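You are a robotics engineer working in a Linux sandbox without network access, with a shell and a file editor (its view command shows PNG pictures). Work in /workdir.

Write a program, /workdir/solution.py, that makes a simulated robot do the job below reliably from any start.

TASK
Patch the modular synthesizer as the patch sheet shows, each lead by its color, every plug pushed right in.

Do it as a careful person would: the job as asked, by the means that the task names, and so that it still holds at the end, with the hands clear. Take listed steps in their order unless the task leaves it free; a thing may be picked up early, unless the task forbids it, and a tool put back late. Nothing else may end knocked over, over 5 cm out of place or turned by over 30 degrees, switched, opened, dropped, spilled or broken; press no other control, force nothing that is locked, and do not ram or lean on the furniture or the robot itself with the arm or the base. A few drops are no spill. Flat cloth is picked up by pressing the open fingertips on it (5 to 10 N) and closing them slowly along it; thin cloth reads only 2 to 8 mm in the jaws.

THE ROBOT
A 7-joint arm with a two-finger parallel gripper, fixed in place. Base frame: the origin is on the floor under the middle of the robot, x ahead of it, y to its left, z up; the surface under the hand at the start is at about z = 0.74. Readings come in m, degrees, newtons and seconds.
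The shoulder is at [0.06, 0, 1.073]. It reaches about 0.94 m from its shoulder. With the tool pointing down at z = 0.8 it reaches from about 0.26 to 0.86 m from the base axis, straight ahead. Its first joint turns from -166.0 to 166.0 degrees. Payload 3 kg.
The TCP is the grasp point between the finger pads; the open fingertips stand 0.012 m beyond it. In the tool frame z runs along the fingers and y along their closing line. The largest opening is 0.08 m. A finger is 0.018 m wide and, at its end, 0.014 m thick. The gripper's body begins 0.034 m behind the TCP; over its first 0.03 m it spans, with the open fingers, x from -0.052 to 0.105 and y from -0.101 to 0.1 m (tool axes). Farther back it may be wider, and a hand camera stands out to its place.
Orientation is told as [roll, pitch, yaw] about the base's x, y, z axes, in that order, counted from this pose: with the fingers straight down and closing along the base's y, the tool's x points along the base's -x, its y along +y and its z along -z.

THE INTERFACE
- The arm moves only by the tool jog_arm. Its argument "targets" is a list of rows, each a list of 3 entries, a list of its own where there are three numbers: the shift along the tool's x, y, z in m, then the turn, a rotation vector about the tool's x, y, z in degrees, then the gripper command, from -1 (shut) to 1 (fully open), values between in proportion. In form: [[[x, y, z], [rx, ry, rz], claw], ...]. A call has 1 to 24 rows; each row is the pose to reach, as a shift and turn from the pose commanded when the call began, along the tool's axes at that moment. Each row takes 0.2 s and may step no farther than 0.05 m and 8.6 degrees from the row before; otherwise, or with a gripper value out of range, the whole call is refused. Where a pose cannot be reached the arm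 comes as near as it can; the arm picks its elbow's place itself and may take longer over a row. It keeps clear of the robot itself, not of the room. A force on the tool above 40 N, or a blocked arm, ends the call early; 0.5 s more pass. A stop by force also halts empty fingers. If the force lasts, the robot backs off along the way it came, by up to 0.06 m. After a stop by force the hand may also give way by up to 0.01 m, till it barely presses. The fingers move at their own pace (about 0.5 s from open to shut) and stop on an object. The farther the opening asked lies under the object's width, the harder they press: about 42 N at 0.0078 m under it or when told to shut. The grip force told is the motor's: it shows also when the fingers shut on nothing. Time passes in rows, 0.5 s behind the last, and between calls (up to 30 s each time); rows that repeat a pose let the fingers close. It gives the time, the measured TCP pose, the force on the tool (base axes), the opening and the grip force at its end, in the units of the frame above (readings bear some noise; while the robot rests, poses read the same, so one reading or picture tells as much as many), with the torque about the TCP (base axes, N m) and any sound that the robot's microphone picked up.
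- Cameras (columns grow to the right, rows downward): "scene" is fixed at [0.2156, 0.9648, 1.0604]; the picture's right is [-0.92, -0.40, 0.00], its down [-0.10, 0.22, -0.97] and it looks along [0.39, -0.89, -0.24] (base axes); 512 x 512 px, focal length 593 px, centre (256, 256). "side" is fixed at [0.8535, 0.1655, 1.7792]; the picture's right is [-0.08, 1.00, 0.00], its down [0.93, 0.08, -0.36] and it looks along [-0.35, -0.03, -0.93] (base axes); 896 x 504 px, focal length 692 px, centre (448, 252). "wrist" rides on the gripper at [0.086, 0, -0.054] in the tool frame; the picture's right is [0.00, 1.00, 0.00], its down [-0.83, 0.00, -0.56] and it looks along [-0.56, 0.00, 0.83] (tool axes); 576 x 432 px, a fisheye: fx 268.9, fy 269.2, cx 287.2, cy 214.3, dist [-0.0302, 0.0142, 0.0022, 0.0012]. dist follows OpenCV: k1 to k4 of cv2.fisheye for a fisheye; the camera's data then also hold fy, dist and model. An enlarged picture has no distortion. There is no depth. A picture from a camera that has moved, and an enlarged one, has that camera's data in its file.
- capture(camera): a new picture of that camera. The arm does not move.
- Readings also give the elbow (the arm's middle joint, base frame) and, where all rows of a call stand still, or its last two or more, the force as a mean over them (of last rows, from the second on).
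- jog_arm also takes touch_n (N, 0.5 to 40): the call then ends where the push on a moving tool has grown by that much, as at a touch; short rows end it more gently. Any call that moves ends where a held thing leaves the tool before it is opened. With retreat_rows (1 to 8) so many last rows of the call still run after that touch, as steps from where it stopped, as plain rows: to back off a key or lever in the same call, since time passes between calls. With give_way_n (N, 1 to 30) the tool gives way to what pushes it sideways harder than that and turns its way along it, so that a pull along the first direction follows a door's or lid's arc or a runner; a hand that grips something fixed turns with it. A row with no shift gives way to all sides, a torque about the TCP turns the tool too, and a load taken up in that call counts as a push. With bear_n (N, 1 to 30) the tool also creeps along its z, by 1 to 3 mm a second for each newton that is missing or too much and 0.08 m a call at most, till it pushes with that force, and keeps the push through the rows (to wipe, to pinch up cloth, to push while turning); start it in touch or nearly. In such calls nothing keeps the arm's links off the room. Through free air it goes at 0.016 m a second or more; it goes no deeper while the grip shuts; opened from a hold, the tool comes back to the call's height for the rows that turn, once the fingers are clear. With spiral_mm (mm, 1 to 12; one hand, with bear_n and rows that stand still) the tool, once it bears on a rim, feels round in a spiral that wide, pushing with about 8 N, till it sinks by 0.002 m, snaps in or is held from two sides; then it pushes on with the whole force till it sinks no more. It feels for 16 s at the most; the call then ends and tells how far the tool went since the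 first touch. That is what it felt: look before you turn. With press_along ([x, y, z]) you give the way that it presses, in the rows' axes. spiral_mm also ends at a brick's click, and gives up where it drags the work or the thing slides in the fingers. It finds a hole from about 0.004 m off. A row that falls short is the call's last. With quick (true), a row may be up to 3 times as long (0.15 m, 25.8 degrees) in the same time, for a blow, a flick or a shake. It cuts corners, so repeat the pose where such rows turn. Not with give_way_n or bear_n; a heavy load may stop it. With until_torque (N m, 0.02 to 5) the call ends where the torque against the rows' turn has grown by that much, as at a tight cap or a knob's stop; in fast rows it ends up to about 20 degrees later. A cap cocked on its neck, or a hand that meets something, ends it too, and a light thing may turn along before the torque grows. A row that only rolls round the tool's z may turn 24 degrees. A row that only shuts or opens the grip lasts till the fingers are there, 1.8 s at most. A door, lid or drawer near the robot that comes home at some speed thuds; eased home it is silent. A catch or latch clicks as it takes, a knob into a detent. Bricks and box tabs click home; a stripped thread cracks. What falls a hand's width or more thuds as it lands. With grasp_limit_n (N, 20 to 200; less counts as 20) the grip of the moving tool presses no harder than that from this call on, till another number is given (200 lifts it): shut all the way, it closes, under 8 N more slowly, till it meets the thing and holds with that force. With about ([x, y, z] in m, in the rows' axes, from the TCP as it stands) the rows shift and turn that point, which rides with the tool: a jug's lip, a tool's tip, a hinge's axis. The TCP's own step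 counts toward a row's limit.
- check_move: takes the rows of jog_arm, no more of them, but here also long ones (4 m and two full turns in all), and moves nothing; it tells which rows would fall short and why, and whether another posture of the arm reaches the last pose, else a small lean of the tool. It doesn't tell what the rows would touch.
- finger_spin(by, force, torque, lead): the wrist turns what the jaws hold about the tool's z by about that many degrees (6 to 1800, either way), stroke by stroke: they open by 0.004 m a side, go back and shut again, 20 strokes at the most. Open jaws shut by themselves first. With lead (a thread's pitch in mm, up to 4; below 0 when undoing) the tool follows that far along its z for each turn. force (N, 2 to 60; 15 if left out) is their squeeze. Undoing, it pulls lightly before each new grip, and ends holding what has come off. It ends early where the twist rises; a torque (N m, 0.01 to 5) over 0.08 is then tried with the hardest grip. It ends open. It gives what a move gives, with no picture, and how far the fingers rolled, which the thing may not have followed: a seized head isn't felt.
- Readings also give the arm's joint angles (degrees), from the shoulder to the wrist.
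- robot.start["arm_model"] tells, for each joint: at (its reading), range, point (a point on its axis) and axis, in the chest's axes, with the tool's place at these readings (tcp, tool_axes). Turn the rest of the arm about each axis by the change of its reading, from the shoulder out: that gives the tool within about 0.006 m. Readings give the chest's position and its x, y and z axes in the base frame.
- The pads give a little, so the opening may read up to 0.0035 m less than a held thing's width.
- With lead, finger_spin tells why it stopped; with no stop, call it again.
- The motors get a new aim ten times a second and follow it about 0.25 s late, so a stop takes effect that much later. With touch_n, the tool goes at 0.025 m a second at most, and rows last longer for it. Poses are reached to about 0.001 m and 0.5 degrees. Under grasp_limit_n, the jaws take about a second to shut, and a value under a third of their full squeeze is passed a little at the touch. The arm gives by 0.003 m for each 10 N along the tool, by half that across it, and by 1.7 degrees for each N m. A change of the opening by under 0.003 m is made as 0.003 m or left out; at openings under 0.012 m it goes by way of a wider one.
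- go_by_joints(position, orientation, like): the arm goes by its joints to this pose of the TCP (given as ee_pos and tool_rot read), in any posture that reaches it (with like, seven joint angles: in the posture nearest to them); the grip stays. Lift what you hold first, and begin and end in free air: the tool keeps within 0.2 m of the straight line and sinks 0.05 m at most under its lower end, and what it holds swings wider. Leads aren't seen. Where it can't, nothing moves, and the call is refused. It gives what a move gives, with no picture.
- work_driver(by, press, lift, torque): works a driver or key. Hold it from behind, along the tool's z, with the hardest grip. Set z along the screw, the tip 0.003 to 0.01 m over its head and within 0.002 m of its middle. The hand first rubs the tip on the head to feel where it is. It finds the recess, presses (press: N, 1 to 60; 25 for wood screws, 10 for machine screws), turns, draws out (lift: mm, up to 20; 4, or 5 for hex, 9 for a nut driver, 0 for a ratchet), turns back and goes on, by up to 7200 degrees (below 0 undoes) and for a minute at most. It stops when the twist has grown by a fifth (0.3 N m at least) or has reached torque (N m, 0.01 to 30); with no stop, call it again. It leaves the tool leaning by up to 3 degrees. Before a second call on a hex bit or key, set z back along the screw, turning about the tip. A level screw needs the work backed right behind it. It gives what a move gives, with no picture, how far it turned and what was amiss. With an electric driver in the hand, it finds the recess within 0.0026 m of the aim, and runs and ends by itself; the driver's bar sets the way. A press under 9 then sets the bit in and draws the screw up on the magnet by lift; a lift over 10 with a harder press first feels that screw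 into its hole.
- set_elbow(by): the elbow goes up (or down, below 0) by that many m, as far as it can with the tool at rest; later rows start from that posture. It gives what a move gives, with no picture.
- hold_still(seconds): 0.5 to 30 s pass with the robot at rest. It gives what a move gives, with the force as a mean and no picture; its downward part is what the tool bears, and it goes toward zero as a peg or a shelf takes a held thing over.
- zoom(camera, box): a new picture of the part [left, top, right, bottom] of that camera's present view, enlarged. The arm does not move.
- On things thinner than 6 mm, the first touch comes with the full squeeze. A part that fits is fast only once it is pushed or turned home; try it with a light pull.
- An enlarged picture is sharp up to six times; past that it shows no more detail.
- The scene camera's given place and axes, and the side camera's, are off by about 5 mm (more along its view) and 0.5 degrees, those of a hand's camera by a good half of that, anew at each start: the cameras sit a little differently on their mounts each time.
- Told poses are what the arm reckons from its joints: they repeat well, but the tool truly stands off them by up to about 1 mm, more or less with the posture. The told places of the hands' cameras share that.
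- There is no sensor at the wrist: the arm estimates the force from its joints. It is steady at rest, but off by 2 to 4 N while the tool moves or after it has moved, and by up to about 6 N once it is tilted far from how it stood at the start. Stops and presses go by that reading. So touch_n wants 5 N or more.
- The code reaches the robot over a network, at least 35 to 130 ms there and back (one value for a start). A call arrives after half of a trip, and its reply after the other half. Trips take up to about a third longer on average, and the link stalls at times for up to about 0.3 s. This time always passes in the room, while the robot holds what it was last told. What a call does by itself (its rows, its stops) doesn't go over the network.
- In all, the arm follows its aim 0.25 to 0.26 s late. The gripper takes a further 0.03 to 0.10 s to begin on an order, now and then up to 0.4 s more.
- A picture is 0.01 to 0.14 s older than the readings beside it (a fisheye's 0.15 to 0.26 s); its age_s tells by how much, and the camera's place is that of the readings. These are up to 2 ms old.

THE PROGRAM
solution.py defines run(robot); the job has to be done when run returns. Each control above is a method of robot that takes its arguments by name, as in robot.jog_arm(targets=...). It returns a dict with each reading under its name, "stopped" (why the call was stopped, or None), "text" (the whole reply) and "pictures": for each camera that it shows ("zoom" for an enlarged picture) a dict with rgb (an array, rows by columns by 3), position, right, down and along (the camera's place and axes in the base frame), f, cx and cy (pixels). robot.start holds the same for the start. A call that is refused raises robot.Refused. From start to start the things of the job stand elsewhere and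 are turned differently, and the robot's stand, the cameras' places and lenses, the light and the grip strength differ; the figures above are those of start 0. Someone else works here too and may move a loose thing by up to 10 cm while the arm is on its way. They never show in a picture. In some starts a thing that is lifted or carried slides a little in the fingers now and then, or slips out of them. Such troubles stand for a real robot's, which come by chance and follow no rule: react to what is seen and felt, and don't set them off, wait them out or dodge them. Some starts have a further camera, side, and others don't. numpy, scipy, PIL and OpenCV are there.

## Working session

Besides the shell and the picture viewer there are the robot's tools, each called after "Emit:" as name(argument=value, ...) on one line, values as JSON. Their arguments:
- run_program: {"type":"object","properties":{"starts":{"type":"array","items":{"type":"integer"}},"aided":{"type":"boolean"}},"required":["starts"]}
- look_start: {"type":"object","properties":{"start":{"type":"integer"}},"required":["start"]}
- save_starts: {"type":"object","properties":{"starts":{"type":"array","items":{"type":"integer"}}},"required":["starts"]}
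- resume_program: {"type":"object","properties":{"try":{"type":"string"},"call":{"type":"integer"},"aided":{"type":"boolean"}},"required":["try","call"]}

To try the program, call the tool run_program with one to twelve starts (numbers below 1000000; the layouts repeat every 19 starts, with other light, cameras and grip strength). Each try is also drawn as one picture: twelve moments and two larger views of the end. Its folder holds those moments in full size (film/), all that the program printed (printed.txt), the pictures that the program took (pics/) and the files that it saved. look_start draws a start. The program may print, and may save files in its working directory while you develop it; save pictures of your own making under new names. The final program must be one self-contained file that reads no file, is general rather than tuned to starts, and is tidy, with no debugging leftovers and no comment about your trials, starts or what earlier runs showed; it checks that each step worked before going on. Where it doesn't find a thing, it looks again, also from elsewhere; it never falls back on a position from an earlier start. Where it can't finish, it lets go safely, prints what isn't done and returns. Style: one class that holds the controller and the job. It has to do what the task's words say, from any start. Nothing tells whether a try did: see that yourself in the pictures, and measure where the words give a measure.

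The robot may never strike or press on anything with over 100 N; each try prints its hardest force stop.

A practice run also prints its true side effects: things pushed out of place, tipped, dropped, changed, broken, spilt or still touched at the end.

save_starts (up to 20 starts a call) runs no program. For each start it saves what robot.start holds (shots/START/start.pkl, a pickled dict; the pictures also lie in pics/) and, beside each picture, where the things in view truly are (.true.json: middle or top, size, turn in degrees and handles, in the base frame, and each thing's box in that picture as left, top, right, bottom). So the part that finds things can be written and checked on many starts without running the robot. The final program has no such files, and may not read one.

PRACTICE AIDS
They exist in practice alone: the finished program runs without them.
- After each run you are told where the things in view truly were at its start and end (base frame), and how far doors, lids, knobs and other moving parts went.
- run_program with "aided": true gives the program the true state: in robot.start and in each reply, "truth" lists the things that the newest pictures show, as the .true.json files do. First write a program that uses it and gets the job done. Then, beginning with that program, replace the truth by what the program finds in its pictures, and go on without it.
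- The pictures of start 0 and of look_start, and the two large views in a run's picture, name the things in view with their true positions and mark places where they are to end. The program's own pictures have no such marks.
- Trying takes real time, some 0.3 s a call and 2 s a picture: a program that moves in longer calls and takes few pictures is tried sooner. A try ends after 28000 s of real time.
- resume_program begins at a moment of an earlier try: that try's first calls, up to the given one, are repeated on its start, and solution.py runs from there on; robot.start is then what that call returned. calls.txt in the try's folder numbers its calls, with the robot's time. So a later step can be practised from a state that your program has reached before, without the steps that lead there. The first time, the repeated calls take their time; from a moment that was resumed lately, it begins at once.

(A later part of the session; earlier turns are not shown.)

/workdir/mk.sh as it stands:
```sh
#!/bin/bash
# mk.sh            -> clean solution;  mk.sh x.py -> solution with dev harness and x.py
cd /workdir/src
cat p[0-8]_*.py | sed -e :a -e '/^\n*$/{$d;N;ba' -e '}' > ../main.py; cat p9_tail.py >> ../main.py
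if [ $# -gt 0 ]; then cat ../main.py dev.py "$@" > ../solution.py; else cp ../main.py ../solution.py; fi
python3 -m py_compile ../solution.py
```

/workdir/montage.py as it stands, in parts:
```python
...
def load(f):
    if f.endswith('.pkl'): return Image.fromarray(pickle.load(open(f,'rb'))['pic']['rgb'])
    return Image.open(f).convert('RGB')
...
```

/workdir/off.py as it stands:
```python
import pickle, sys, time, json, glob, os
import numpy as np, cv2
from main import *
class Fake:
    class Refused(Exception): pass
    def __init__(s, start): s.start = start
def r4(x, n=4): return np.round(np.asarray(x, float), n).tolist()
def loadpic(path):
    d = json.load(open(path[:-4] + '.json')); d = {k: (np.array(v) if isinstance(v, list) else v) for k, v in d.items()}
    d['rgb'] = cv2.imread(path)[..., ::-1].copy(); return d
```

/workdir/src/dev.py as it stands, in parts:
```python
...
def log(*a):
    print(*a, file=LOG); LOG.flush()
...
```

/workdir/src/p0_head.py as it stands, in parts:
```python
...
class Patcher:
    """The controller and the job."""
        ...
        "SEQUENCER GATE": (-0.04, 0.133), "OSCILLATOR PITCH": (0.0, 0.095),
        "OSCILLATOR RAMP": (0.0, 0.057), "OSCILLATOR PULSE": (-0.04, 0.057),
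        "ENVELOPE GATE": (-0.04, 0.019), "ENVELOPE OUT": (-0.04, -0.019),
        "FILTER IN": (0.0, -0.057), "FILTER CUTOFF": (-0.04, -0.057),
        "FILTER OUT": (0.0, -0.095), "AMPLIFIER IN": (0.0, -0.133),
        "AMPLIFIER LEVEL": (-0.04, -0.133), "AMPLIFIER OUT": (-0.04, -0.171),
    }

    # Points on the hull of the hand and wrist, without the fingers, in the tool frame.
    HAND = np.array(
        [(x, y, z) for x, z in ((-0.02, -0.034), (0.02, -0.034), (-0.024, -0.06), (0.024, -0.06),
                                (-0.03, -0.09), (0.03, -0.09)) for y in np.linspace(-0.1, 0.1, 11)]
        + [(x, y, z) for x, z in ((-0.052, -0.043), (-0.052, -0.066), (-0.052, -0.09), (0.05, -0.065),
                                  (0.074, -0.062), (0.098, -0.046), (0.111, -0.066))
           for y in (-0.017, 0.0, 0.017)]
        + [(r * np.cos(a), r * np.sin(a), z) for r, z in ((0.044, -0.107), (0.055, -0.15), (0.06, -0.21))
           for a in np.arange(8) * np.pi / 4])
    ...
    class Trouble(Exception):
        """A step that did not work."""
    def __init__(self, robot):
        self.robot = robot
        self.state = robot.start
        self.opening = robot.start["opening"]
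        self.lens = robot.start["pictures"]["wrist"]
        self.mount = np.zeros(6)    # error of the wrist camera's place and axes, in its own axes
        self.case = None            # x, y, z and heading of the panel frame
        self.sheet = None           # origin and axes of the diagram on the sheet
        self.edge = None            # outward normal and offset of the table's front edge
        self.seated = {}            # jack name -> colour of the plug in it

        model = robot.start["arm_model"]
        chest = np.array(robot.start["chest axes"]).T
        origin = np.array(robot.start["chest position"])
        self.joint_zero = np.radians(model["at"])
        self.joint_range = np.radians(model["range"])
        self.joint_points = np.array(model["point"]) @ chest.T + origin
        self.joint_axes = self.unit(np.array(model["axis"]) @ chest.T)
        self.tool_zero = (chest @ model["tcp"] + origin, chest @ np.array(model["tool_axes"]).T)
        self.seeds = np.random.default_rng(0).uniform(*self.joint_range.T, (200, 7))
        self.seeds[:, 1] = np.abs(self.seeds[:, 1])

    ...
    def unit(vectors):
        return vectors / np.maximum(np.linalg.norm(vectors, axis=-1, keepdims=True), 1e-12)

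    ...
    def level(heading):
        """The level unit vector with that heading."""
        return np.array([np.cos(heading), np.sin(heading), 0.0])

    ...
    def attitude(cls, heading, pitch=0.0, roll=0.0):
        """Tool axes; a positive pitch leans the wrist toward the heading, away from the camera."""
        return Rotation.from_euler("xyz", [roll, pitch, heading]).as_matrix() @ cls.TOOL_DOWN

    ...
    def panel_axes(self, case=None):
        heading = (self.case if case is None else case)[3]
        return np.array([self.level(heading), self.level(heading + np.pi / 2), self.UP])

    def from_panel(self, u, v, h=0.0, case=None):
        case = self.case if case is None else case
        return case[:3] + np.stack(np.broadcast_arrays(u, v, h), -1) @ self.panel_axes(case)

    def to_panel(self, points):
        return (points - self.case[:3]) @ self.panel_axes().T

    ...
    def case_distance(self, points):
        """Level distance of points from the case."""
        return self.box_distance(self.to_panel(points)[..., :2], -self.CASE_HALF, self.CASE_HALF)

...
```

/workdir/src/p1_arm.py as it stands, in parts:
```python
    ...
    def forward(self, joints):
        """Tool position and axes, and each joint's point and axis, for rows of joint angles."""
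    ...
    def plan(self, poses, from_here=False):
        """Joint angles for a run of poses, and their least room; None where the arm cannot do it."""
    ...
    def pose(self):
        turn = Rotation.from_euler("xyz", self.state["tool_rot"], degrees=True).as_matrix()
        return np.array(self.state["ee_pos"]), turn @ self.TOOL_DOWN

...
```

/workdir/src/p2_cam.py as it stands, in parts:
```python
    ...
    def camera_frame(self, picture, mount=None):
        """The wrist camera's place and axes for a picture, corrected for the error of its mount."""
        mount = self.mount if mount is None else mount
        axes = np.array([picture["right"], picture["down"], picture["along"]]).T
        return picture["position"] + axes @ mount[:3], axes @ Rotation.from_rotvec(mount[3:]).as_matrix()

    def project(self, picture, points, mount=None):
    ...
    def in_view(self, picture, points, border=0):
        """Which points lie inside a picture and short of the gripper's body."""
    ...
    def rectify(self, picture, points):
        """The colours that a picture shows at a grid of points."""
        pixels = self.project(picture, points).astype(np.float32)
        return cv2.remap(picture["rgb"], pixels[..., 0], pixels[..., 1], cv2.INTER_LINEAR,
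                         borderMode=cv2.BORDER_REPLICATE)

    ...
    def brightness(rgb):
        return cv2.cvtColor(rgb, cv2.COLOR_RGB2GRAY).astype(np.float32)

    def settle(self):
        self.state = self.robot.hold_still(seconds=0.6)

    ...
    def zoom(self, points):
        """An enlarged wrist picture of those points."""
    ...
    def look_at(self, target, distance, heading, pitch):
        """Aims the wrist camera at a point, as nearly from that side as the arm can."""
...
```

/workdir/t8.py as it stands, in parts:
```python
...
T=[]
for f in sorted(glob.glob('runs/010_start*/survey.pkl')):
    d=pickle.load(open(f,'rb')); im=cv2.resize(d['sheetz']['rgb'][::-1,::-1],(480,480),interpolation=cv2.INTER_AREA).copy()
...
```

View /workdir/view/m.png

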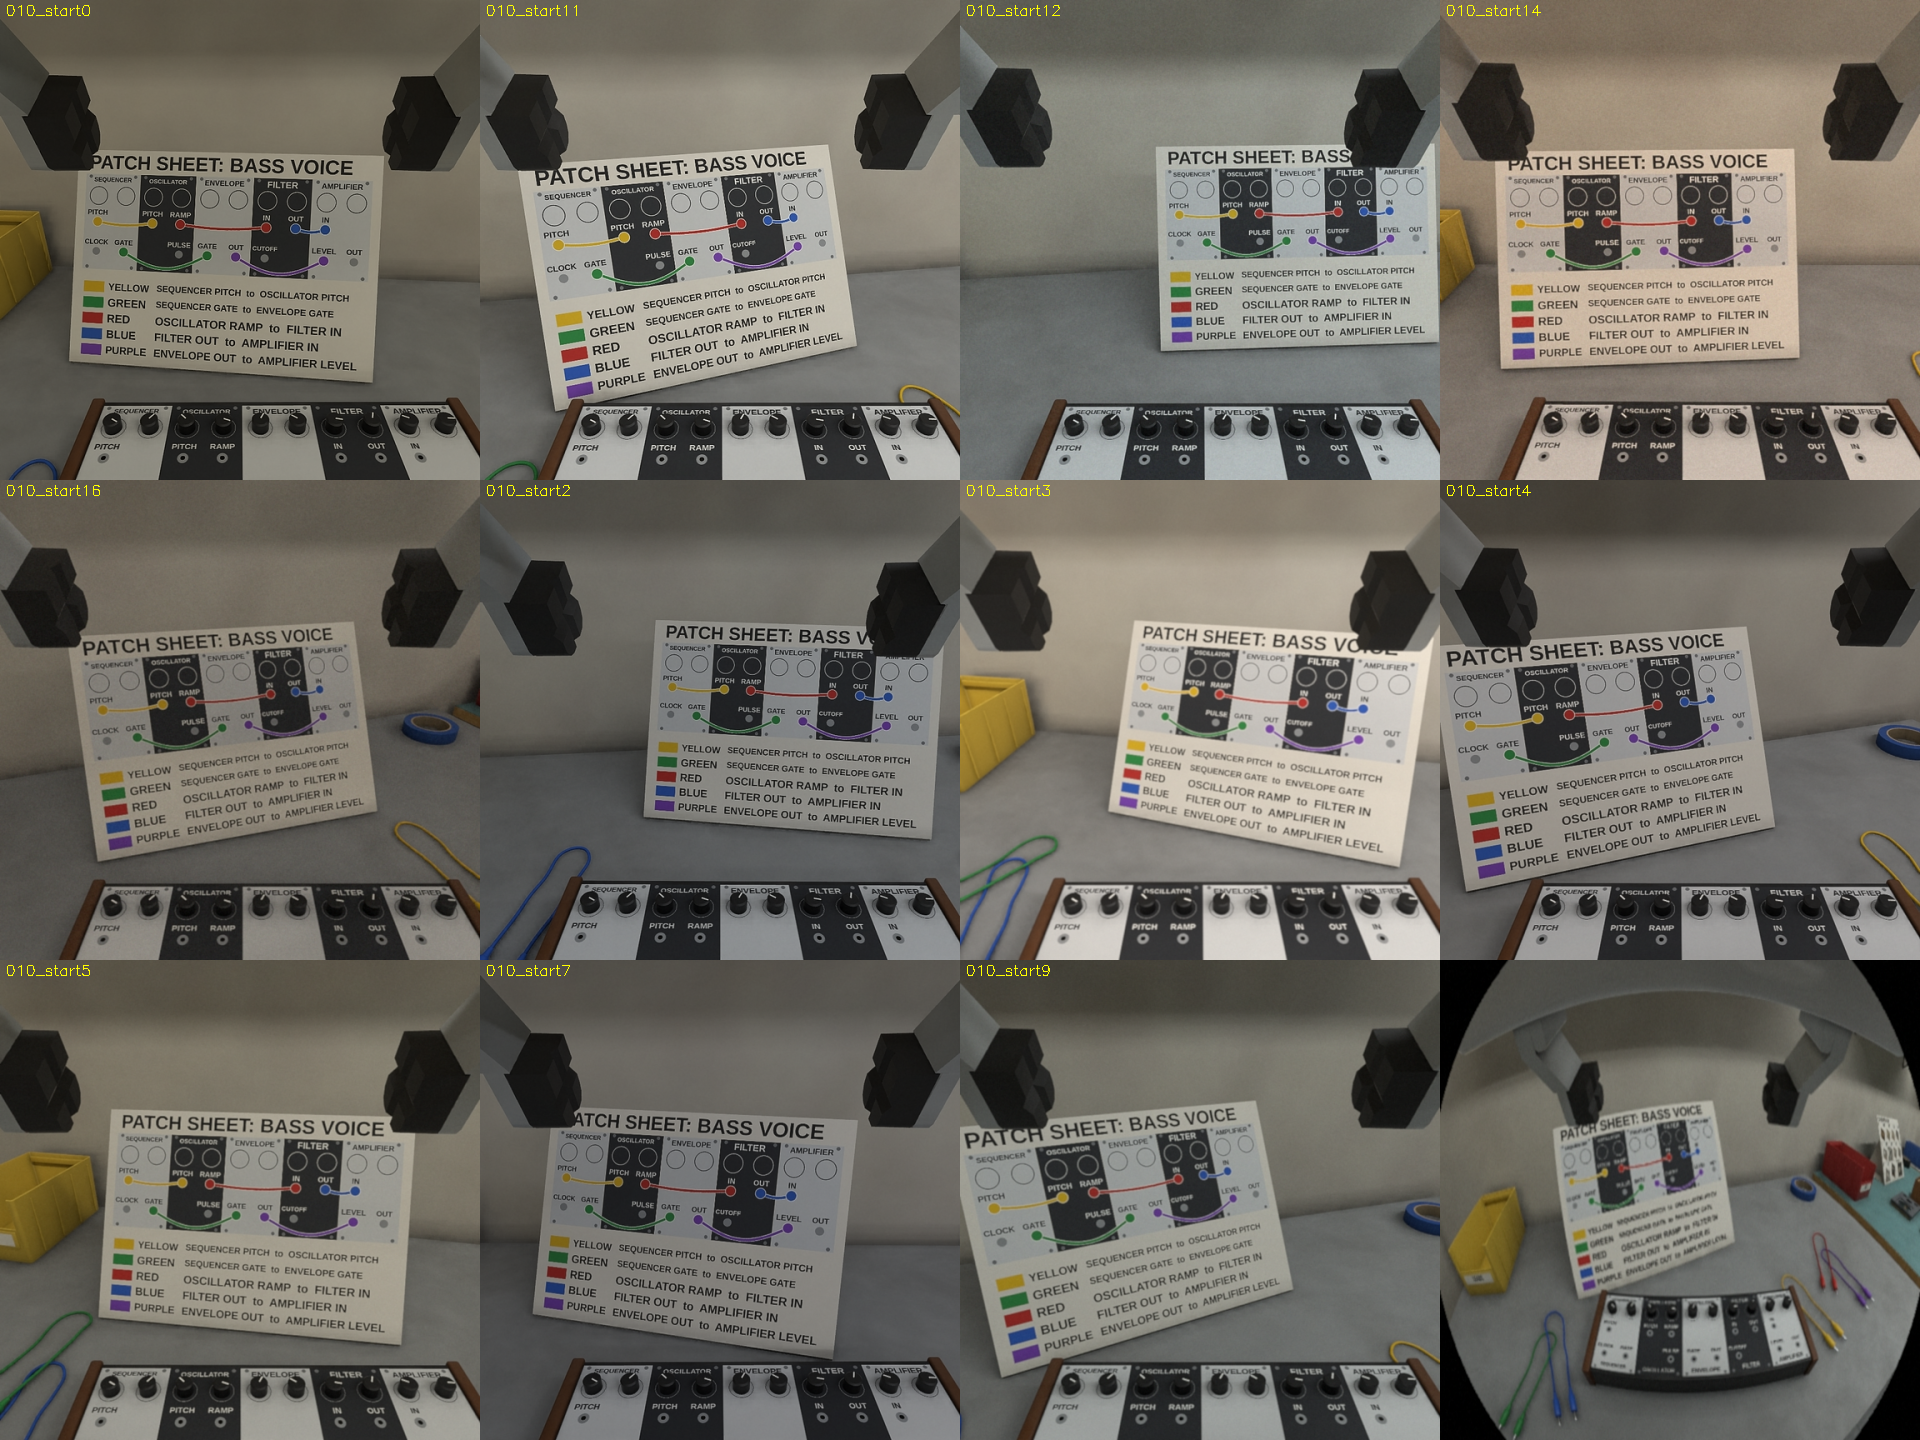

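```bash
cd /workdir && cat > t9.py <<'E'
from off import *
P={'yellow':('SEQUENCER PITCH','OSCILLATOR PITCH'),'green':('SEQUENCER GATE','ENVELOPE GATE'),'red':('OSCILLATOR RAMP','FILTER IN'),'blue':('FILTER OUT','AMPLIFIER IN'),'purple':('ENVELOPE OUT','AMPLIFIER LEVEL')}
# hand-read from the montage (tile px, picture turned by 180 deg)
D={0:[(97,221),(152,223),(123,252),(207,256),(180,224),(266,227),(295,229),(325,230),(235,257),(323,261)],
   11:[(78,245),(144,237),(117,274),(209,261),(175,233),(261,223),(288,220),(313,218),(238,257),(317,246)],
   3:[(184,207),(234,212),(205,236),(282,246),(260,214),(343,223),(372,226),(403,229),(310,249),(399,260)]}
BOT={0:[(69,361),(373,382)],11:[(77,410),(376,346)],3:[(149,331),(440,386)]}
out=[]
for k in D:
    d=pickle.load(open(f'runs/010_start{k}/survey.pkl','rb')); s=Patcher(Fake(d['start'])); s.case=d['case']; s.mount=d['mount']; pic=d['sheetz']
    H,W=pic['rgb'].shape[:2]; cv=lambda p:np.array([W-1,H-1])-np.array(p,float)*[W/480,H/480]
    uv=np.array([s.JACKS[j] for c in P for j in P[c]]); px=cv(D[k]); bp=cv(BOT[k])
    def pts(x,uv):
        a=s.level(x[3]); up=a*np.sin(x[4])+s.UP*np.cos(x[4]); return x[:3]+x[5]*uv[:,:1]*up+x[6]*uv[:,1:]*s.level(x[3]+np.pi/2)
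    def f(x):
        b=pts(x,np.array([[x[7],x[8]],[x[7],-x[8]]]))
        return np.r_[(s.project(pic,pts(x,uv))-px).ravel(),(s.project(pic,b)-bp).ravel(),(b[0,2]-0.7405)*1e4]
    r=least_squares(f,np.r_[s.from_panel(0.25,0,0.13),s.case[3],0.4,1,1,-0.18,0.2]); x=r.x
    print(k,r4(s.to_panel(x[:3]),3),r4(np.degrees([x[3]-s.case[3],x[4]]),1),r4(x[5:],3),round(np.abs(r.fun).max(),1))
    g=np.stack(np.meshgrid(np.arange(0.13,-0.21,-0.0007),np.arange(0.22,-0.22,-0.0007),indexing='ij'),-1)
    out.append(s.rectify(pic,pts(x,g.reshape(-1,2)).reshape(*g.shape[:2],3)))
cv2.imwrite('view/m.png',np.hstack(out)[...,::-1])
d=pickle.load(open('shots/1/start.pkl','rb')); s=Patcher(Fake(d)); s.case=np.array([0.5406, 0.0155, 0.7913, -0.1335]); s.state=dict(d,**{'joint angles':[-6, -1, -3, 142, 10, 48, 32]})
ax=s.attitude(s.case[3],-0.3); pose=(s.from_panel(-0.03,0)-ax@(np.array([0.086, 0, -0.054]) + 0.24 * np.array([-0.56, 0, 0.83])),ax)
c,room=s.plan([pose]); print(r4(pose[0]),r4(np.degrees(c[0]),0),room, r4(s.forward(c[0][None])[2][0],2))
E
python3 t9.py; grep -h "go_" runs/010_start*/log.txt | awk '$0~/r\[-?[0-9.]*, -1[5-9]|r\[-?[0-9.]*, -2/' | cut -c1-150
```

```text
0 [0.264, 0.063, 0.13] [-5.9, 28.9] [1.057, 1.048, -0.191, 0.203] 0.7
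11 [0.259, 0.067, 0.127] [16.6, 31.1] [1.061, 1.058, -0.19, 0.199] 0.7
3 [0.286, -0.046, 0.131] [-15.9, 28.3] [1.037, 1.044, -0.193, 0.203] 0.6
[0.4225, 0.0314, 0.9157] [65.0, -45.0, -73.0, 165.0, -81.0, 43.0, 68.0] 0.15834413859834084 [[0.06, -0.0, 1.07], [0.06, -0.0, 1.07], [-0.04, -0.2, 1.3], [0.04, -0.22, 1.31], [0.32, -0.04, 1.1], [0.32, -0.04, 1.1], [0.39, 0.04, 1.01]]
   [20] go_ t17.0 p[0.4689, 0.1495, 0.9085] r[0.1, -17.2, 4.7] F[0.2, -1.3, 2.6] op0.0799 q[96, -24, -84, 154, -68, 27, 66] 
   [21] go_ t17.8 p[0.4691, 0.1493, 0.9087] r[0.1, -17.1, 4.6] F[0.2, -1.1, 2.5] op0.0799 q[96, -24, -84, 154, -68, 27, 66] 
   [26] go_ t21.1 p[0.4518, 0.188, 1.1079] r[0.2, -25.8, 4.7] F[0.3, -1.3, 0.4] op0.0799 q[78, -46, -44, 149, -56, 56, 62] 
   [27] go_ t21.9 p[0.4519, 0.1883, 1.1076] r[0.2, -25.8, 4.8] F[0.3, -1.2, 0.6] op0.0799 q[78, -46, -44, 149, -56, 56, 62] 
   [21] go_ t18.9 p[0.3786, 0.475, 0.9091] r[-0.2, -17.5, 37.2] F[1.3, 0.4, 0.2] op0.08 q[40, 14, 15, 133, -28, 19, 42] 
   [22] go_ t19.6 p[0.3791, 0.475, 0.909] r[0.0, -17.1, 37.3] F[1.3, -0.8, 1.2] op0.08 q[39, 14, 16, 133, -27, 19, 41] 
   [27] go_ t22.5 p[0.3482, 0.499, 1.1068] r[0.0, -25.6, 37.3] F[2.4, -0.2, -1.0] op0.08 q[36, -7, 25, 129, -12, 35, 33] 
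   [28] go_ t23.3 p[0.3482, 0.4993, 1.1068] r[0.1, -25.7, 37.3] F[2.1, -0.2, -1.6] op0.08 q[34, -8, 26, 129, -12, 35, 33] 
   [20] go_ t18.3 p[0.3226, 0.3499, 0.9119] r[-0.1, -17.0, 37.9] F[0.4, -0.4, 0.3] op0.08 q[-54, 20, 99, 154, -63, 24, 63] 
   [25] go_ t21.5 p[0.2892, 0.3726, 1.1078] r[0.2, -25.8, 37.8] F[-1.0, 0.1, -0.6] op0.08 q[-66, 47, 134, 148, -58, 58, 62] 
   [22] go_ t19.3 p[0.1901, 0.3386, 0.9105] r[-0.2, -17.3, 45.1] F[-0.5, 1.1, 0.0] op0.0802 q[117, -27, -58, 166, -70, 28, 76] 
   [23] go_ t20.1 p[0.1905, 0.3384, 0.9106] r[-0.2, -17.3, 45.0] F[-0.4, 1.1, -0.1] op0.0802 q[117, -27, -58, 166, -70, 28, 76] 
   [28] go_ t23.7 p[0.1522, 0.3569, 1.108] r[-0.1, -25.6, 45.0] F[-0.3, 1.0, 0.1] op0.0802 q[138, -67, -43, 155, -64, 80, 80] 
   [29] go_ t24.5 p[0.1523, 0.357, 1.1076] r[-0.2, -25.6, 45.0] F[-0.3, 1.1, 0.1] op0.0802 q[138, -67, -43, 155, -64, 80, 80] 
   [23] go_ t19.2 p[0.2925, 0.3119, 0.9124] r[-0.3, -17.2, 25.0] F[1.1, -0.8, -0.9] op0.0801 q[112, -26, -66, 161, -70, 32, 81] 
   [28] go_ t22.5 p[0.2666, 0.3406, 1.1077] r[-0.1, -25.7, 25.1] F[1.3, -2.0, -0.2] op0.0801 q[101, -46, -32, 153, -50, 60, 72] 
   [29] go_ t23.3 p[0.2667, 0.3409, 1.1074] r[-0.1, -25.7, 25.2] F[1.1, -2.0, -0.1] op0.0801 q[101, -46, -32, 153, -50, 60, 72] 
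   [22] go_ t17.8 p[0.399, 0.3695, 0.9072] r[0.0, -17.2, 38.5] F[-0.2, -2.6, 1.5] op0.08 q[57, 4, -10, 148, -9, 11, 17] 
   [23] go_ t18.6 p[0.3992, 0.3696, 0.9072] r[0.1, -17.1, 38.3] F[-0.1, -2.5, 1.5] op0.08 q[57, 4, -10, 148, -9, 11, 17] 
   [28] go_ t21.5 p[0.3649, 0.3938, 1.1076] r[-0.3, -25.8, 38.7] F[-0.4, -2.1, 0.8] op0.08 q[57, -21, -4, 144, -14, 33, 25] 
   [24] go_ t23.4 p[0.3392, 0.2823, 0.9121] r[0.0, -17.1, 54.8] F[0.1, 0.0, 0.5] op0.08 q[104, -26, -73, 162, -62, 20, 32] 
   [25] go_ t24.2 p[0.3397, 0.2823, 0.9123] r[0.0, -17.1, 54.7] F[0.0, 0.2, 0.5] op0.08 q[104, -26, -73, 162, -61, 20, 32] 
   [30] go_ t27.7 p[0.3017, 0.2997, 1.1073] r[0.0, -25.8, 54.8] F[0.0, 0.5, 0.7] op0.08 q[94, -58, -41, 158, -49, 52, 31] 
   [31] go_ t28.6 p[0.3017, 0.2993, 1.1068] r[0.0, -25.7, 54.8] F[-0.3, 0.3, 0.8] op0.08 q[94, -58, -41, 158, -48, 52, 31] 
   [21] go_ t17.9 p[0.4247, 0.2166, 0.9118] r[0.0, -17.2, -17.1] F[-0.5, 0.3, 0.1] op0.0799 q[36, -7, -6, 156, -37, 22, 81] 
   [22] go_ t18.7 p[0.4248, 0.2164, 0.9116] r[0.0, -17.1, -17.2] F[-0.4, 0.3, 0.0] op0.0799 q[36, -7, -6, 156, -37, 22, 81] 
   [27] go_ t22.1 p[0.4265, 0.2607, 1.1073] r[-0.1, -25.9, -17.1] F[-2.6, -0.1, -0.7] op0.0799 q[40, -25, 2, 144, -28, 51, 75] 
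   [22] go_ t19.6 p[0.2094, 0.3158, 0.9136] r[0.0, -17.1, 57.1] F[-1.6, -0.3, -2.8] op0.0799 q[149, -9, -71, 148, 142, -24, -127] 
   [23] go_ t20.3 p[0.2095, 0.316, 0.9137] r[0.1, -17.1, 57.1] F[-1.7, -0.5, -2.8] op0.0799 q[149, -9, -71, 148, 142, -24, -127] 
   [28] go_ t27.9 p[0.1731, 0.331, 1.1082] r[0.1, -25.7, 57.0] F[-1.7, -1.9, -0.7] op0.0799 q[131, -76, -43, 160, -64, 79, 62] 
   [29] go_ t28.7 p[0.1729, 0.3311, 1.1081] r[0.1, -25.6, 57.1] F[-1.7, -1.8, -0.7] op0.0799 q[131, -76, -43, 160, -64, 79, 62] 
   [20] go_ t16.7 p[0.6631, 0.013, 0.9068] r[0.0, -17.3, 0.8] F[-0.3, -2.2, 1.8] op0.0799 q[-7, 18, 8, 128, -7, 17, 6] 
   [25] go_ t19.6 p[0.6476, 0.0547, 1.1076] r[0.0, -25.8, 0.7] F[0.1, -3.4, 1.7] op0.0799 q[-5, -5, 10, 128, -2, 32, 7] 
   [22] go_ t18.7 p[0.3057, 0.3525, 0.9125] r[0.0, -17.4, 28.7] F[0.2, -1.2, -0.3] op0.08 q[121, -16, -72, 155, -60, 24, 74] 
   [23] go_ t19.5 p[0.3057, 0.352, 0.9125] r[0.0, -17.3, 28.7] F[-0.1, -1.6, 0.1] op0.08 q[121, -16, -72, 155, -60, 24, 74] 
   [28] go_ t22.8 p[0.2778, 0.3855, 1.1067] r[-0.1, -25.9, 28.5] F[-1.9, -1.1, 0.3] op0.08 q[106, -37, -37, 147, -50, 54, 70] 
   [29] go_ t23.5 p[0.2777, 0.3856, 1.1069] r[0.0, -25.8, 28.5] F[-2.1, -1.1, 0.5] op0.08 q[106, -37, -37, 147, -50, 54, 70] 
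```

View /workdir/view/m.png

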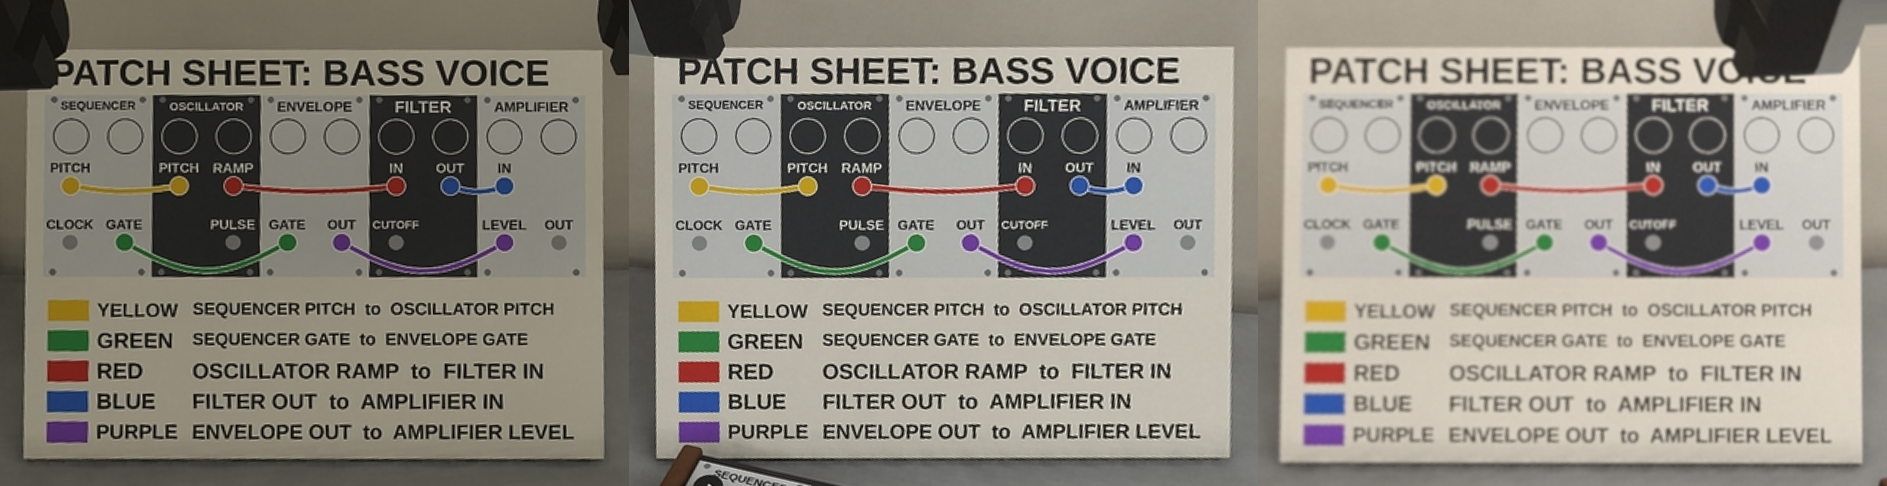

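```bash
cd /workdir/src && python3 - <<'E'
s=open('p0_head.py').read()
s=s.replace('''    # Points on the hull''','''    HUES = {"red": 2, "yellow": 45, "green": 132, "blue": 216, "purple": 274}

    DIAGRAM_SCALE = 1.05
    DIAGRAM_HEIGHT = 0.129
    SHEET_LEAN = np.radians(30)
    SHEET_BOX = ((-0.2, -0.215, -0.1), (0.105, 0.215, 0.0))

    # A plug's outline as (distance behind the barrel's front face, radius).
    PROFILE = np.array([(s, 6.0) for s in (1.5, 3, 4.5, 6, 10, 14, 18, 21, 23)]
                       + [(25, 5.55), (26, 5.1), (27, 4.65), (29.5, 3.43), (31.5, 3.21), (33.5, 2.99),
                          (35.5, 2.77)]) / 1000
    BARREL = 0.006
    PIN = 0.014
    TAIL = 0.037
    HOLD = 0.017    # how far behind the front face the pads take the barrel

    # Points on the hull''')
open('p0_head.py','w').write(s)
s=open('p2_cam.py').read()
s=s.replace('''    def settle(self):''','''    def tint(self, rgb, colour):
        """How strongly each pixel has a lead's colour, and which pixels clearly have it."""
        balanced = cv2.GaussianBlur((rgb / self.white).astype(np.float32), (0, 0), 0.8)
        red, green, blue = np.moveaxis(balanced, -1, 0)
        chroma = (red - (green + blue) / 2 + 0.866j * (green - blue)) * np.exp(-1j * np.radians(self.HUES[colour]))
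        clear = (np.abs(np.angle(chroma)) < 0.38) & (chroma.real > 0.22 * balanced.max(-1) + 4)
        return chroma.real.astype(np.float32), clear

    def colour_mask(self, rgb, colour, blur=4):
        """The pixels of that colour, cut off where it has faded to half."""
        strength, clear = self.tint(rgb, colour)
        nearby = ndimage.maximum_filter(strength * clear, 2 * blur + 1)
        mask = ndimage.binary_dilation(clear) & (strength > 0.5 * nearby)
        return mask | ndimage.binary_erosion(clear, iterations=blur)

    def settle(self):''')
open('p2_cam.py','w').write(s)
s=open('p0_head.py').read()
s=s.replace('''        self.case = None  ''','''        self.white = np.ones(3)     # the colour of grey things in the wrist camera
        self.case = None  ''')
open('p0_head.py','w').write(s)
E
cat >> p3_synth.py <<'E'
    def study_table(self, pictures):
        """Takes the white balance from the table top and finds its front edge."""
        cell = 0.002
        u, v = np.meshgrid(np.arange(-0.55, -0.085, cell), np.arange(-0.4, 0.4, cell), indexing="ij")
        points = self.from_panel(u, v, -self.CASE_HEIGHT)
        tops = [self.rectify(picture, points) for picture in pictures]
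        self.white = np.median(np.array(tops)[:, (u > -0.15) & (np.abs(v) < 0.2)], axis=(0, 1))
        self.white /= self.white.mean()
        steps = []
        for picture, top in zip(pictures, tops):
            step = np.abs(ndimage.gaussian_filter(np.log(self.brightness(top) + 8), (1, 3), order=(1, 0)))
            steps.append(np.where(self.in_view(picture, points, 3), np.minimum(step, 0.02), np.nan))
        steps = np.sort(steps, axis=0)
        step = np.where(np.isnan(steps[1]), 0, steps[0])    # only lines at table height agree between views
        slopes, offsets = np.arange(-0.7, 0.7, 0.01), np.arange(-0.45, -0.14, cell)
        rows = (offsets[:, None, None] + slopes[:, None] * v[0, ::4] - u[0, 0]) / cell
        columns = np.broadcast_to(np.arange(0, v.shape[1], 4), rows.shape)
        score = ndimage.map_coordinates(step, [rows, columns], order=1).mean(-1)
        i, j = np.unravel_index(score.argmax(), score.shape)
        normal = self.unit(np.array([-1, slopes[j], 0])) @ self.panel_axes()
        self.edge = (normal, normal @ self.from_panel(offsets[i], 0))
        return score[i, j]

    def from_edge(self, points):
        """How far points lie inside the table's front edge."""
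        return self.edge[1] - points @ self.edge[0]

    # ------------------------------------------------------------------ the patch sheet

    def sheet_frame(self, u, v, h, turn):
        back, left = self.level(self.case[3] + turn), self.level(self.case[3] + turn + np.pi / 2)
        up = back * np.sin(self.SHEET_LEAN) + self.UP * np.cos(self.SHEET_LEAN)
        return self.from_panel(u, v, h), np.array([up, left, np.cross(up, left)])

    def sheet_view(self, picture, frame, grid):
        """The colours at a grid of panel places (u, v) in the diagram."""
        return self.rectify(picture, frame[0] + self.DIAGRAM_SCALE * np.stack(grid, -1) @ frame[1][:2])

    def find_sheet(self, picture):
        """The frame of the diagram: the one in which it shows the panel's two dark modules."""
        def pattern(u, v):
            dark = (np.abs(u) < 0.064) & (np.abs(np.abs(v) - self.MODULE_WIDTH) < self.MODULE_WIDTH / 2)
            return cv2.GaussianBlur(1 - dark.astype(np.float32), (0, 0), 0.7)

        def match(place, grid, model):
            seen = self.brightness(self.sheet_view(picture, self.sheet_frame(*place), grid))
            return cv2.matchTemplate(seen, model, cv2.TM_CCOEFF_NORMED)

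        cell, tries = 0.004, []
        model, wide = pattern(*np.mgrid[-19:20, -40:41] * cell), np.mgrid[-25:26, -105:106] * cell
        for u in np.arange(0.15, 0.45, 0.03):
            for turn in np.arange(-0.6, 0.61, 0.15):
                _, score, _, (j, i) = cv2.minMaxLoc(match((u, 0, self.DIAGRAM_HEIGHT, turn), wide, model))
                origin, axes = self.sheet_frame(u, 0, self.DIAGRAM_HEIGHT, turn)
                middle = origin + self.DIAGRAM_SCALE * cell * np.array([i - 6, j - 65]) @ axes[:2]
                tries.append((score, *self.to_panel(middle), turn))
        first = np.array(max(tries)[1:])
        grid = np.mgrid[-38:39, -80:81] * cell / 2
        model = pattern(*grid)
        best = minimize(lambda place: -float(match(place, grid, model)[0, 0]), first, method="Nelder-Mead",
                        options={"initial_simplex": first + np.r_[np.zeros((1, 4)), np.diag([.01, .005, .005, .08])],
                                 "xatol": 3e-4})
        return self.sheet_frame(*best.x) if best.fun < -0.7 else None

    def read_diagram(self, picture, frame):
        """For each colour, the jacks that carry a dot of it."""
        du, dv = np.mgrid[-4:5, -4:5] * 0.001
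        dot = np.hypot(du, dv) < 0.0045
        patch = {}
        for name, (u, v) in self.JACKS.items():
            seen = self.sheet_view(picture, frame, (u + du, v + dv))
            for colour in self.HUES:
                if self.tint(seen, colour)[1][dot].mean() > 0.7:
                    patch.setdefault(colour, []).append(name)
        return patch

    def read_sheet(self):
        """The patch as {colour: two jacks}, once two looks at the sheet agree on it."""
        readings = []
        for v, distance, pitch in ((0.03, 0.52, -0.45), (None, 0.42, -0.4), (-0.15, 0.55, -0.4),
                                   (0.2, 0.55, -0.4), (None, 0.5, -0.2), (None, 0.6, -0.3)):
            known = v is None and self.sheet is not None
            middle = self.sheet[0] if known else self.from_panel(0.26, v or 0, self.DIAGRAM_HEIGHT)
            try:
                self.look_at(middle - 0.04 * self.UP, distance, self.case[3], pitch)
            except self.Trouble:
                continue
            picture = self.zoom(middle + np.outer((-1, 1), self.panel_axes()[1]) * (0.24 if known else 0.36))
            frame = self.find_sheet(picture)
            if frame is None:
                continue
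            self.sheet = frame
            patch = self.read_diagram(picture, frame)
            if patch and all(len(jacks) == 2 for jacks in patch.values()):
                if patch in readings:
                    return patch
                readings.append(patch)
        raise self.Trouble("the patch sheet could not be read")

E
cat > p4_plug.py <<'E'
    # ------------------------------------------------------------------ seeing plugs

    def outline(self, front, axis, eye):
        """Points on the outline of a plug's coloured body as it is seen from the eye."""
        sight = eye - front
        toward = self.unit(sight - (sight @ axis) * axis)
        side = np.cross(axis, toward)
        along, radius = self.PROFILE.T[..., None]
        lean = radius / (sight @ toward)
        middle = front + along * axis + radius * lean * toward
        angle = np.radians([20, 35, 50, 62, 118, 130, 145, 160])[:, None]
        rim = front + 0.005 * (np.cos(angle) * side + np.sin(angle) * toward * np.sign(sight @ axis))
        return np.r_[middle + radius * side, middle - radius * side, rim]

    def fit_plug(self, pictures, colour, guess, spread, side=None):
        """Fits a plug's pose to its outlines; also tells the share of the outline that agrees.

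        spread is how far the guess may be off: along the axis, sideways, in the third direction,
        and in angle toward these two.
        """
        front, axis = guess
        side = self.unit(np.cross(self.UP, axis) if side is None else side - (side @ axis) * axis)
        frame = np.array([axis, side, np.cross(axis, side)])
        views = []
        for picture in pictures:
            if colour not in picture:
                mask = self.colour_mask(picture["rgb"], colour)
                depth = ndimage.distance_transform_edt(~mask) - ndimage.distance_transform_edt(mask)
                picture[colour] = cv2.GaussianBlur((depth - 0.5 * np.sign(depth)).astype(np.float32), (0, 0), 1)
            eye = self.camera_frame(picture)[0]
            views.append((picture, eye, (front - eye) @ picture["along"] / picture["f"]))

        def pose(change):
            change = change[:5] * spread
            turned = self.unit(axis + change[3:] @ frame[1:])
            return front + change[:3] @ frame + self.HOLD * (axis - turned), turned

        def misses(change):
            gaps = []
            for picture, eye, size in views:
                pixels = self.project(picture, self.outline(*pose(change), eye))
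                gaps.append((ndimage.map_coordinates(picture[colour], pixels.T[::-1], order=1, mode="nearest")
                             - 0.5 * change[5]) * size)
            return np.concatenate(gaps)

        grain = 0.00005 + 0.7 * max(size for *_, size in views)
        change = np.zeros(6)
        for scale in (0.002, 0.0007, 1.5 * grain):
            def costs(change):
                gaps = misses(change)
                return np.r_[np.sign(gaps) * scale * np.sqrt(np.log1p((gaps / scale) ** 2)) / (0.7 * scale), change]
            change = least_squares(costs, change, method="lm", diff_step=1e-4, max_nfev=200).x
        return pose(change), float(np.mean(np.abs(misses(change)) < 0.0002 + 2 * grain))

    def plug_spots(self, picture, colour, middle, half):
        """Rough poses of the thick patches of a colour that a picture shows round a point."""
        cell = 0.001
        x, y = np.mgrid[-half:half:cell, -half:half:cell]
        points = np.stack([middle[0] + x, middle[1] + y, np.full_like(x, self.table_z + self.BARREL)], -1)
        mask = self.colour_mask(self.rectify(picture, points), colour, 2) & self.in_view(picture, points, 2)
        depth = ndimage.distance_transform_edt(mask) * cell
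        labels, count = ndimage.label(depth > 0.0037)
        eye = self.camera_frame(picture)[0]
        spots = []
        for label, window in enumerate(ndimage.find_objects(labels), 1):
            inside = labels[window] == label
            core = points[window][inside]
            if len(core) < 15 or len(core) > 1500 or not 0.0045 < depth[window][inside].max() < 0.014:
                continue
            centre = core.mean(0)
            axis = np.linalg.svd(core - centre, full_matrices=False)[2][0]
            raised = eye + (centre - eye) * (1 - self.CASE_HEIGHT / (eye[2] - centre[2]))
            if self.case_distance(raised) < 0:
                centre = raised
            if self.from_edge(centre) > -0.01 and self.to_panel(centre)[0] < 0.3:
                spots.append((centre, axis))
        return spots

    def plug_at(self, picture, colour, centre, axis):
        """The loose plug that fits a thick patch, whichever way it points, or None."""
        fits = [self.fit_plug([picture], colour, (centre - 0.013 * way, way), (0.005, 0.005, 0.003, 0.3, 0.15))
                for way in (axis, -axis)]
        plug, share = max(fits, key=lambda fit: fit[1])
        return plug if share > 0.6 else None

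E
/workdir/mk.sh; cd /workdir; cat > t10.py <<'E'
from off import *
T=[]
for f in sorted(glob.glob('runs/010_start*/survey.pkl')):
    d=pickle.load(open(f,'rb')); s=Patcher(Fake(d['start'])); s.case=d['case']; s.mount=d['mount']
    t=time.time(); sc=s.study_table(d['wide']); t1=time.time()
    fr=s.find_sheet(d['sheetz']); t2=time.time()
    p=s.read_diagram(d['sheetz'],fr)
    print(f[9:16],r4(s.white,2),round(sc,4),round(s.from_edge(s.from_panel(-0.074,0)),3),r4(s.to_panel(fr[0]),3),{c[0]:[list(s.JACKS).index(j) for j in js] for c,js in p.items()},round(t1-t,1),round(t2-t1,1))
    u,v=np.meshgrid(np.arange(0.1,-0.5,-0.002),np.arange(0.48,-0.48,-0.002),indexing='ij'); P=s.from_panel(u,v,-0.047)
    im=s.rectify(d['wide'][0],P); im[(np.abs(s.from_edge(P))<0.001)&(v%0.04<0.015)]=(255,0,0); T.append(im)
T.append(im*0)
cv2.imwrite('view/m.png',np.vstack([np.hstack(T[k:k+4]) for k in range(0,12,4)])[...,::-1])
E
python3 t10.py
```

```text
start0/ [1.04, 1.02, 0.94] 0.0175 0.183 [0.268, 0.063, 0.124] {'y': [3], 'r': [4, 8], 'p': [7, 12], 'b': [10, 11]} 0.1 0.2
start11 [1.0, 1.01, 0.98] 0.0127 0.22 [0.251, 0.066, 0.128] {'y': [0, 3], 'g': [2, 6], 'r': [4, 8], 'p': [7, 12], 'b': [10, 11]} 0.1 0.2
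start12 [0.97, 1.01, 1.02] 0.0191 0.141 [0.326, -0.109, 0.124] {'y': [0, 3], 'g': [2], 'r': [4]} 0.1 0.2
start14 [1.08, 0.99, 0.92] 0.0196 0.14 [0.279, 0.084, 0.131] {'y': [0, 3], 'g': [2, 6], 'r': [4, 8], 'p': [7, 12], 'b': [10, 11]} 0.1 0.2
start16 [1.04, 1.01, 0.95] 0.0167 0.141 [0.296, 0.053, 0.131] {'y': [0, 3], 'g': [2, 6], 'r': [4, 8], 'p': [7, 12], 'b': [10, 11]} 0.1 0.2
start2/ [0.99, 1.01, 1.01] 0.0176 0.159 [0.317, -0.067, 0.123] {'y': [0, 3], 'g': [2], 'r': [4, 8]} 0.1 0.2
start3/ [1.03, 1.01, 0.97] 0.018 0.158 [0.287, -0.046, 0.131] {'y': [0, 3], 'g': [2, 6], 'r': [4, 8], 'p': [7, 12], 'b': [10, 11]} 0.1 0.2
start4/ [1.01, 1.0, 0.99] 0.0131 0.19 [0.251, 0.127, 0.13] {'y': [0, 3], 'g': [2, 6], 'r': [4, 8], 'p': [7, 12], 'b': [10, 11]} 0.1 0.2
start5/ [1.03, 1.02, 0.95] 0.0187 0.141 [0.267, 0.02, 0.131] {'y': [0, 3], 'g': [2, 6], 'r': [4, 8], 'p': [7, 12], 'b': [10, 11]} 0.1 0.2
start7/ [0.99, 1.0, 1.01] 0.0142 0.226 [0.252, 0.084, 0.132] {'y': [0, 3], 'g': [2, 6], 'r': [4, 8], 'p': [7, 12], 'b': [10, 11]} 0.1 0.2
start9/ [0.99, 1.01, 0.99] 0.0154 0.182 [0.261, 0.124, 0.13] {'y': [0, 3], 'g': [2, 6], 'r': [4, 8], 'p': [7, 12], 'b': [10, 11]} 0.1 0.2
```

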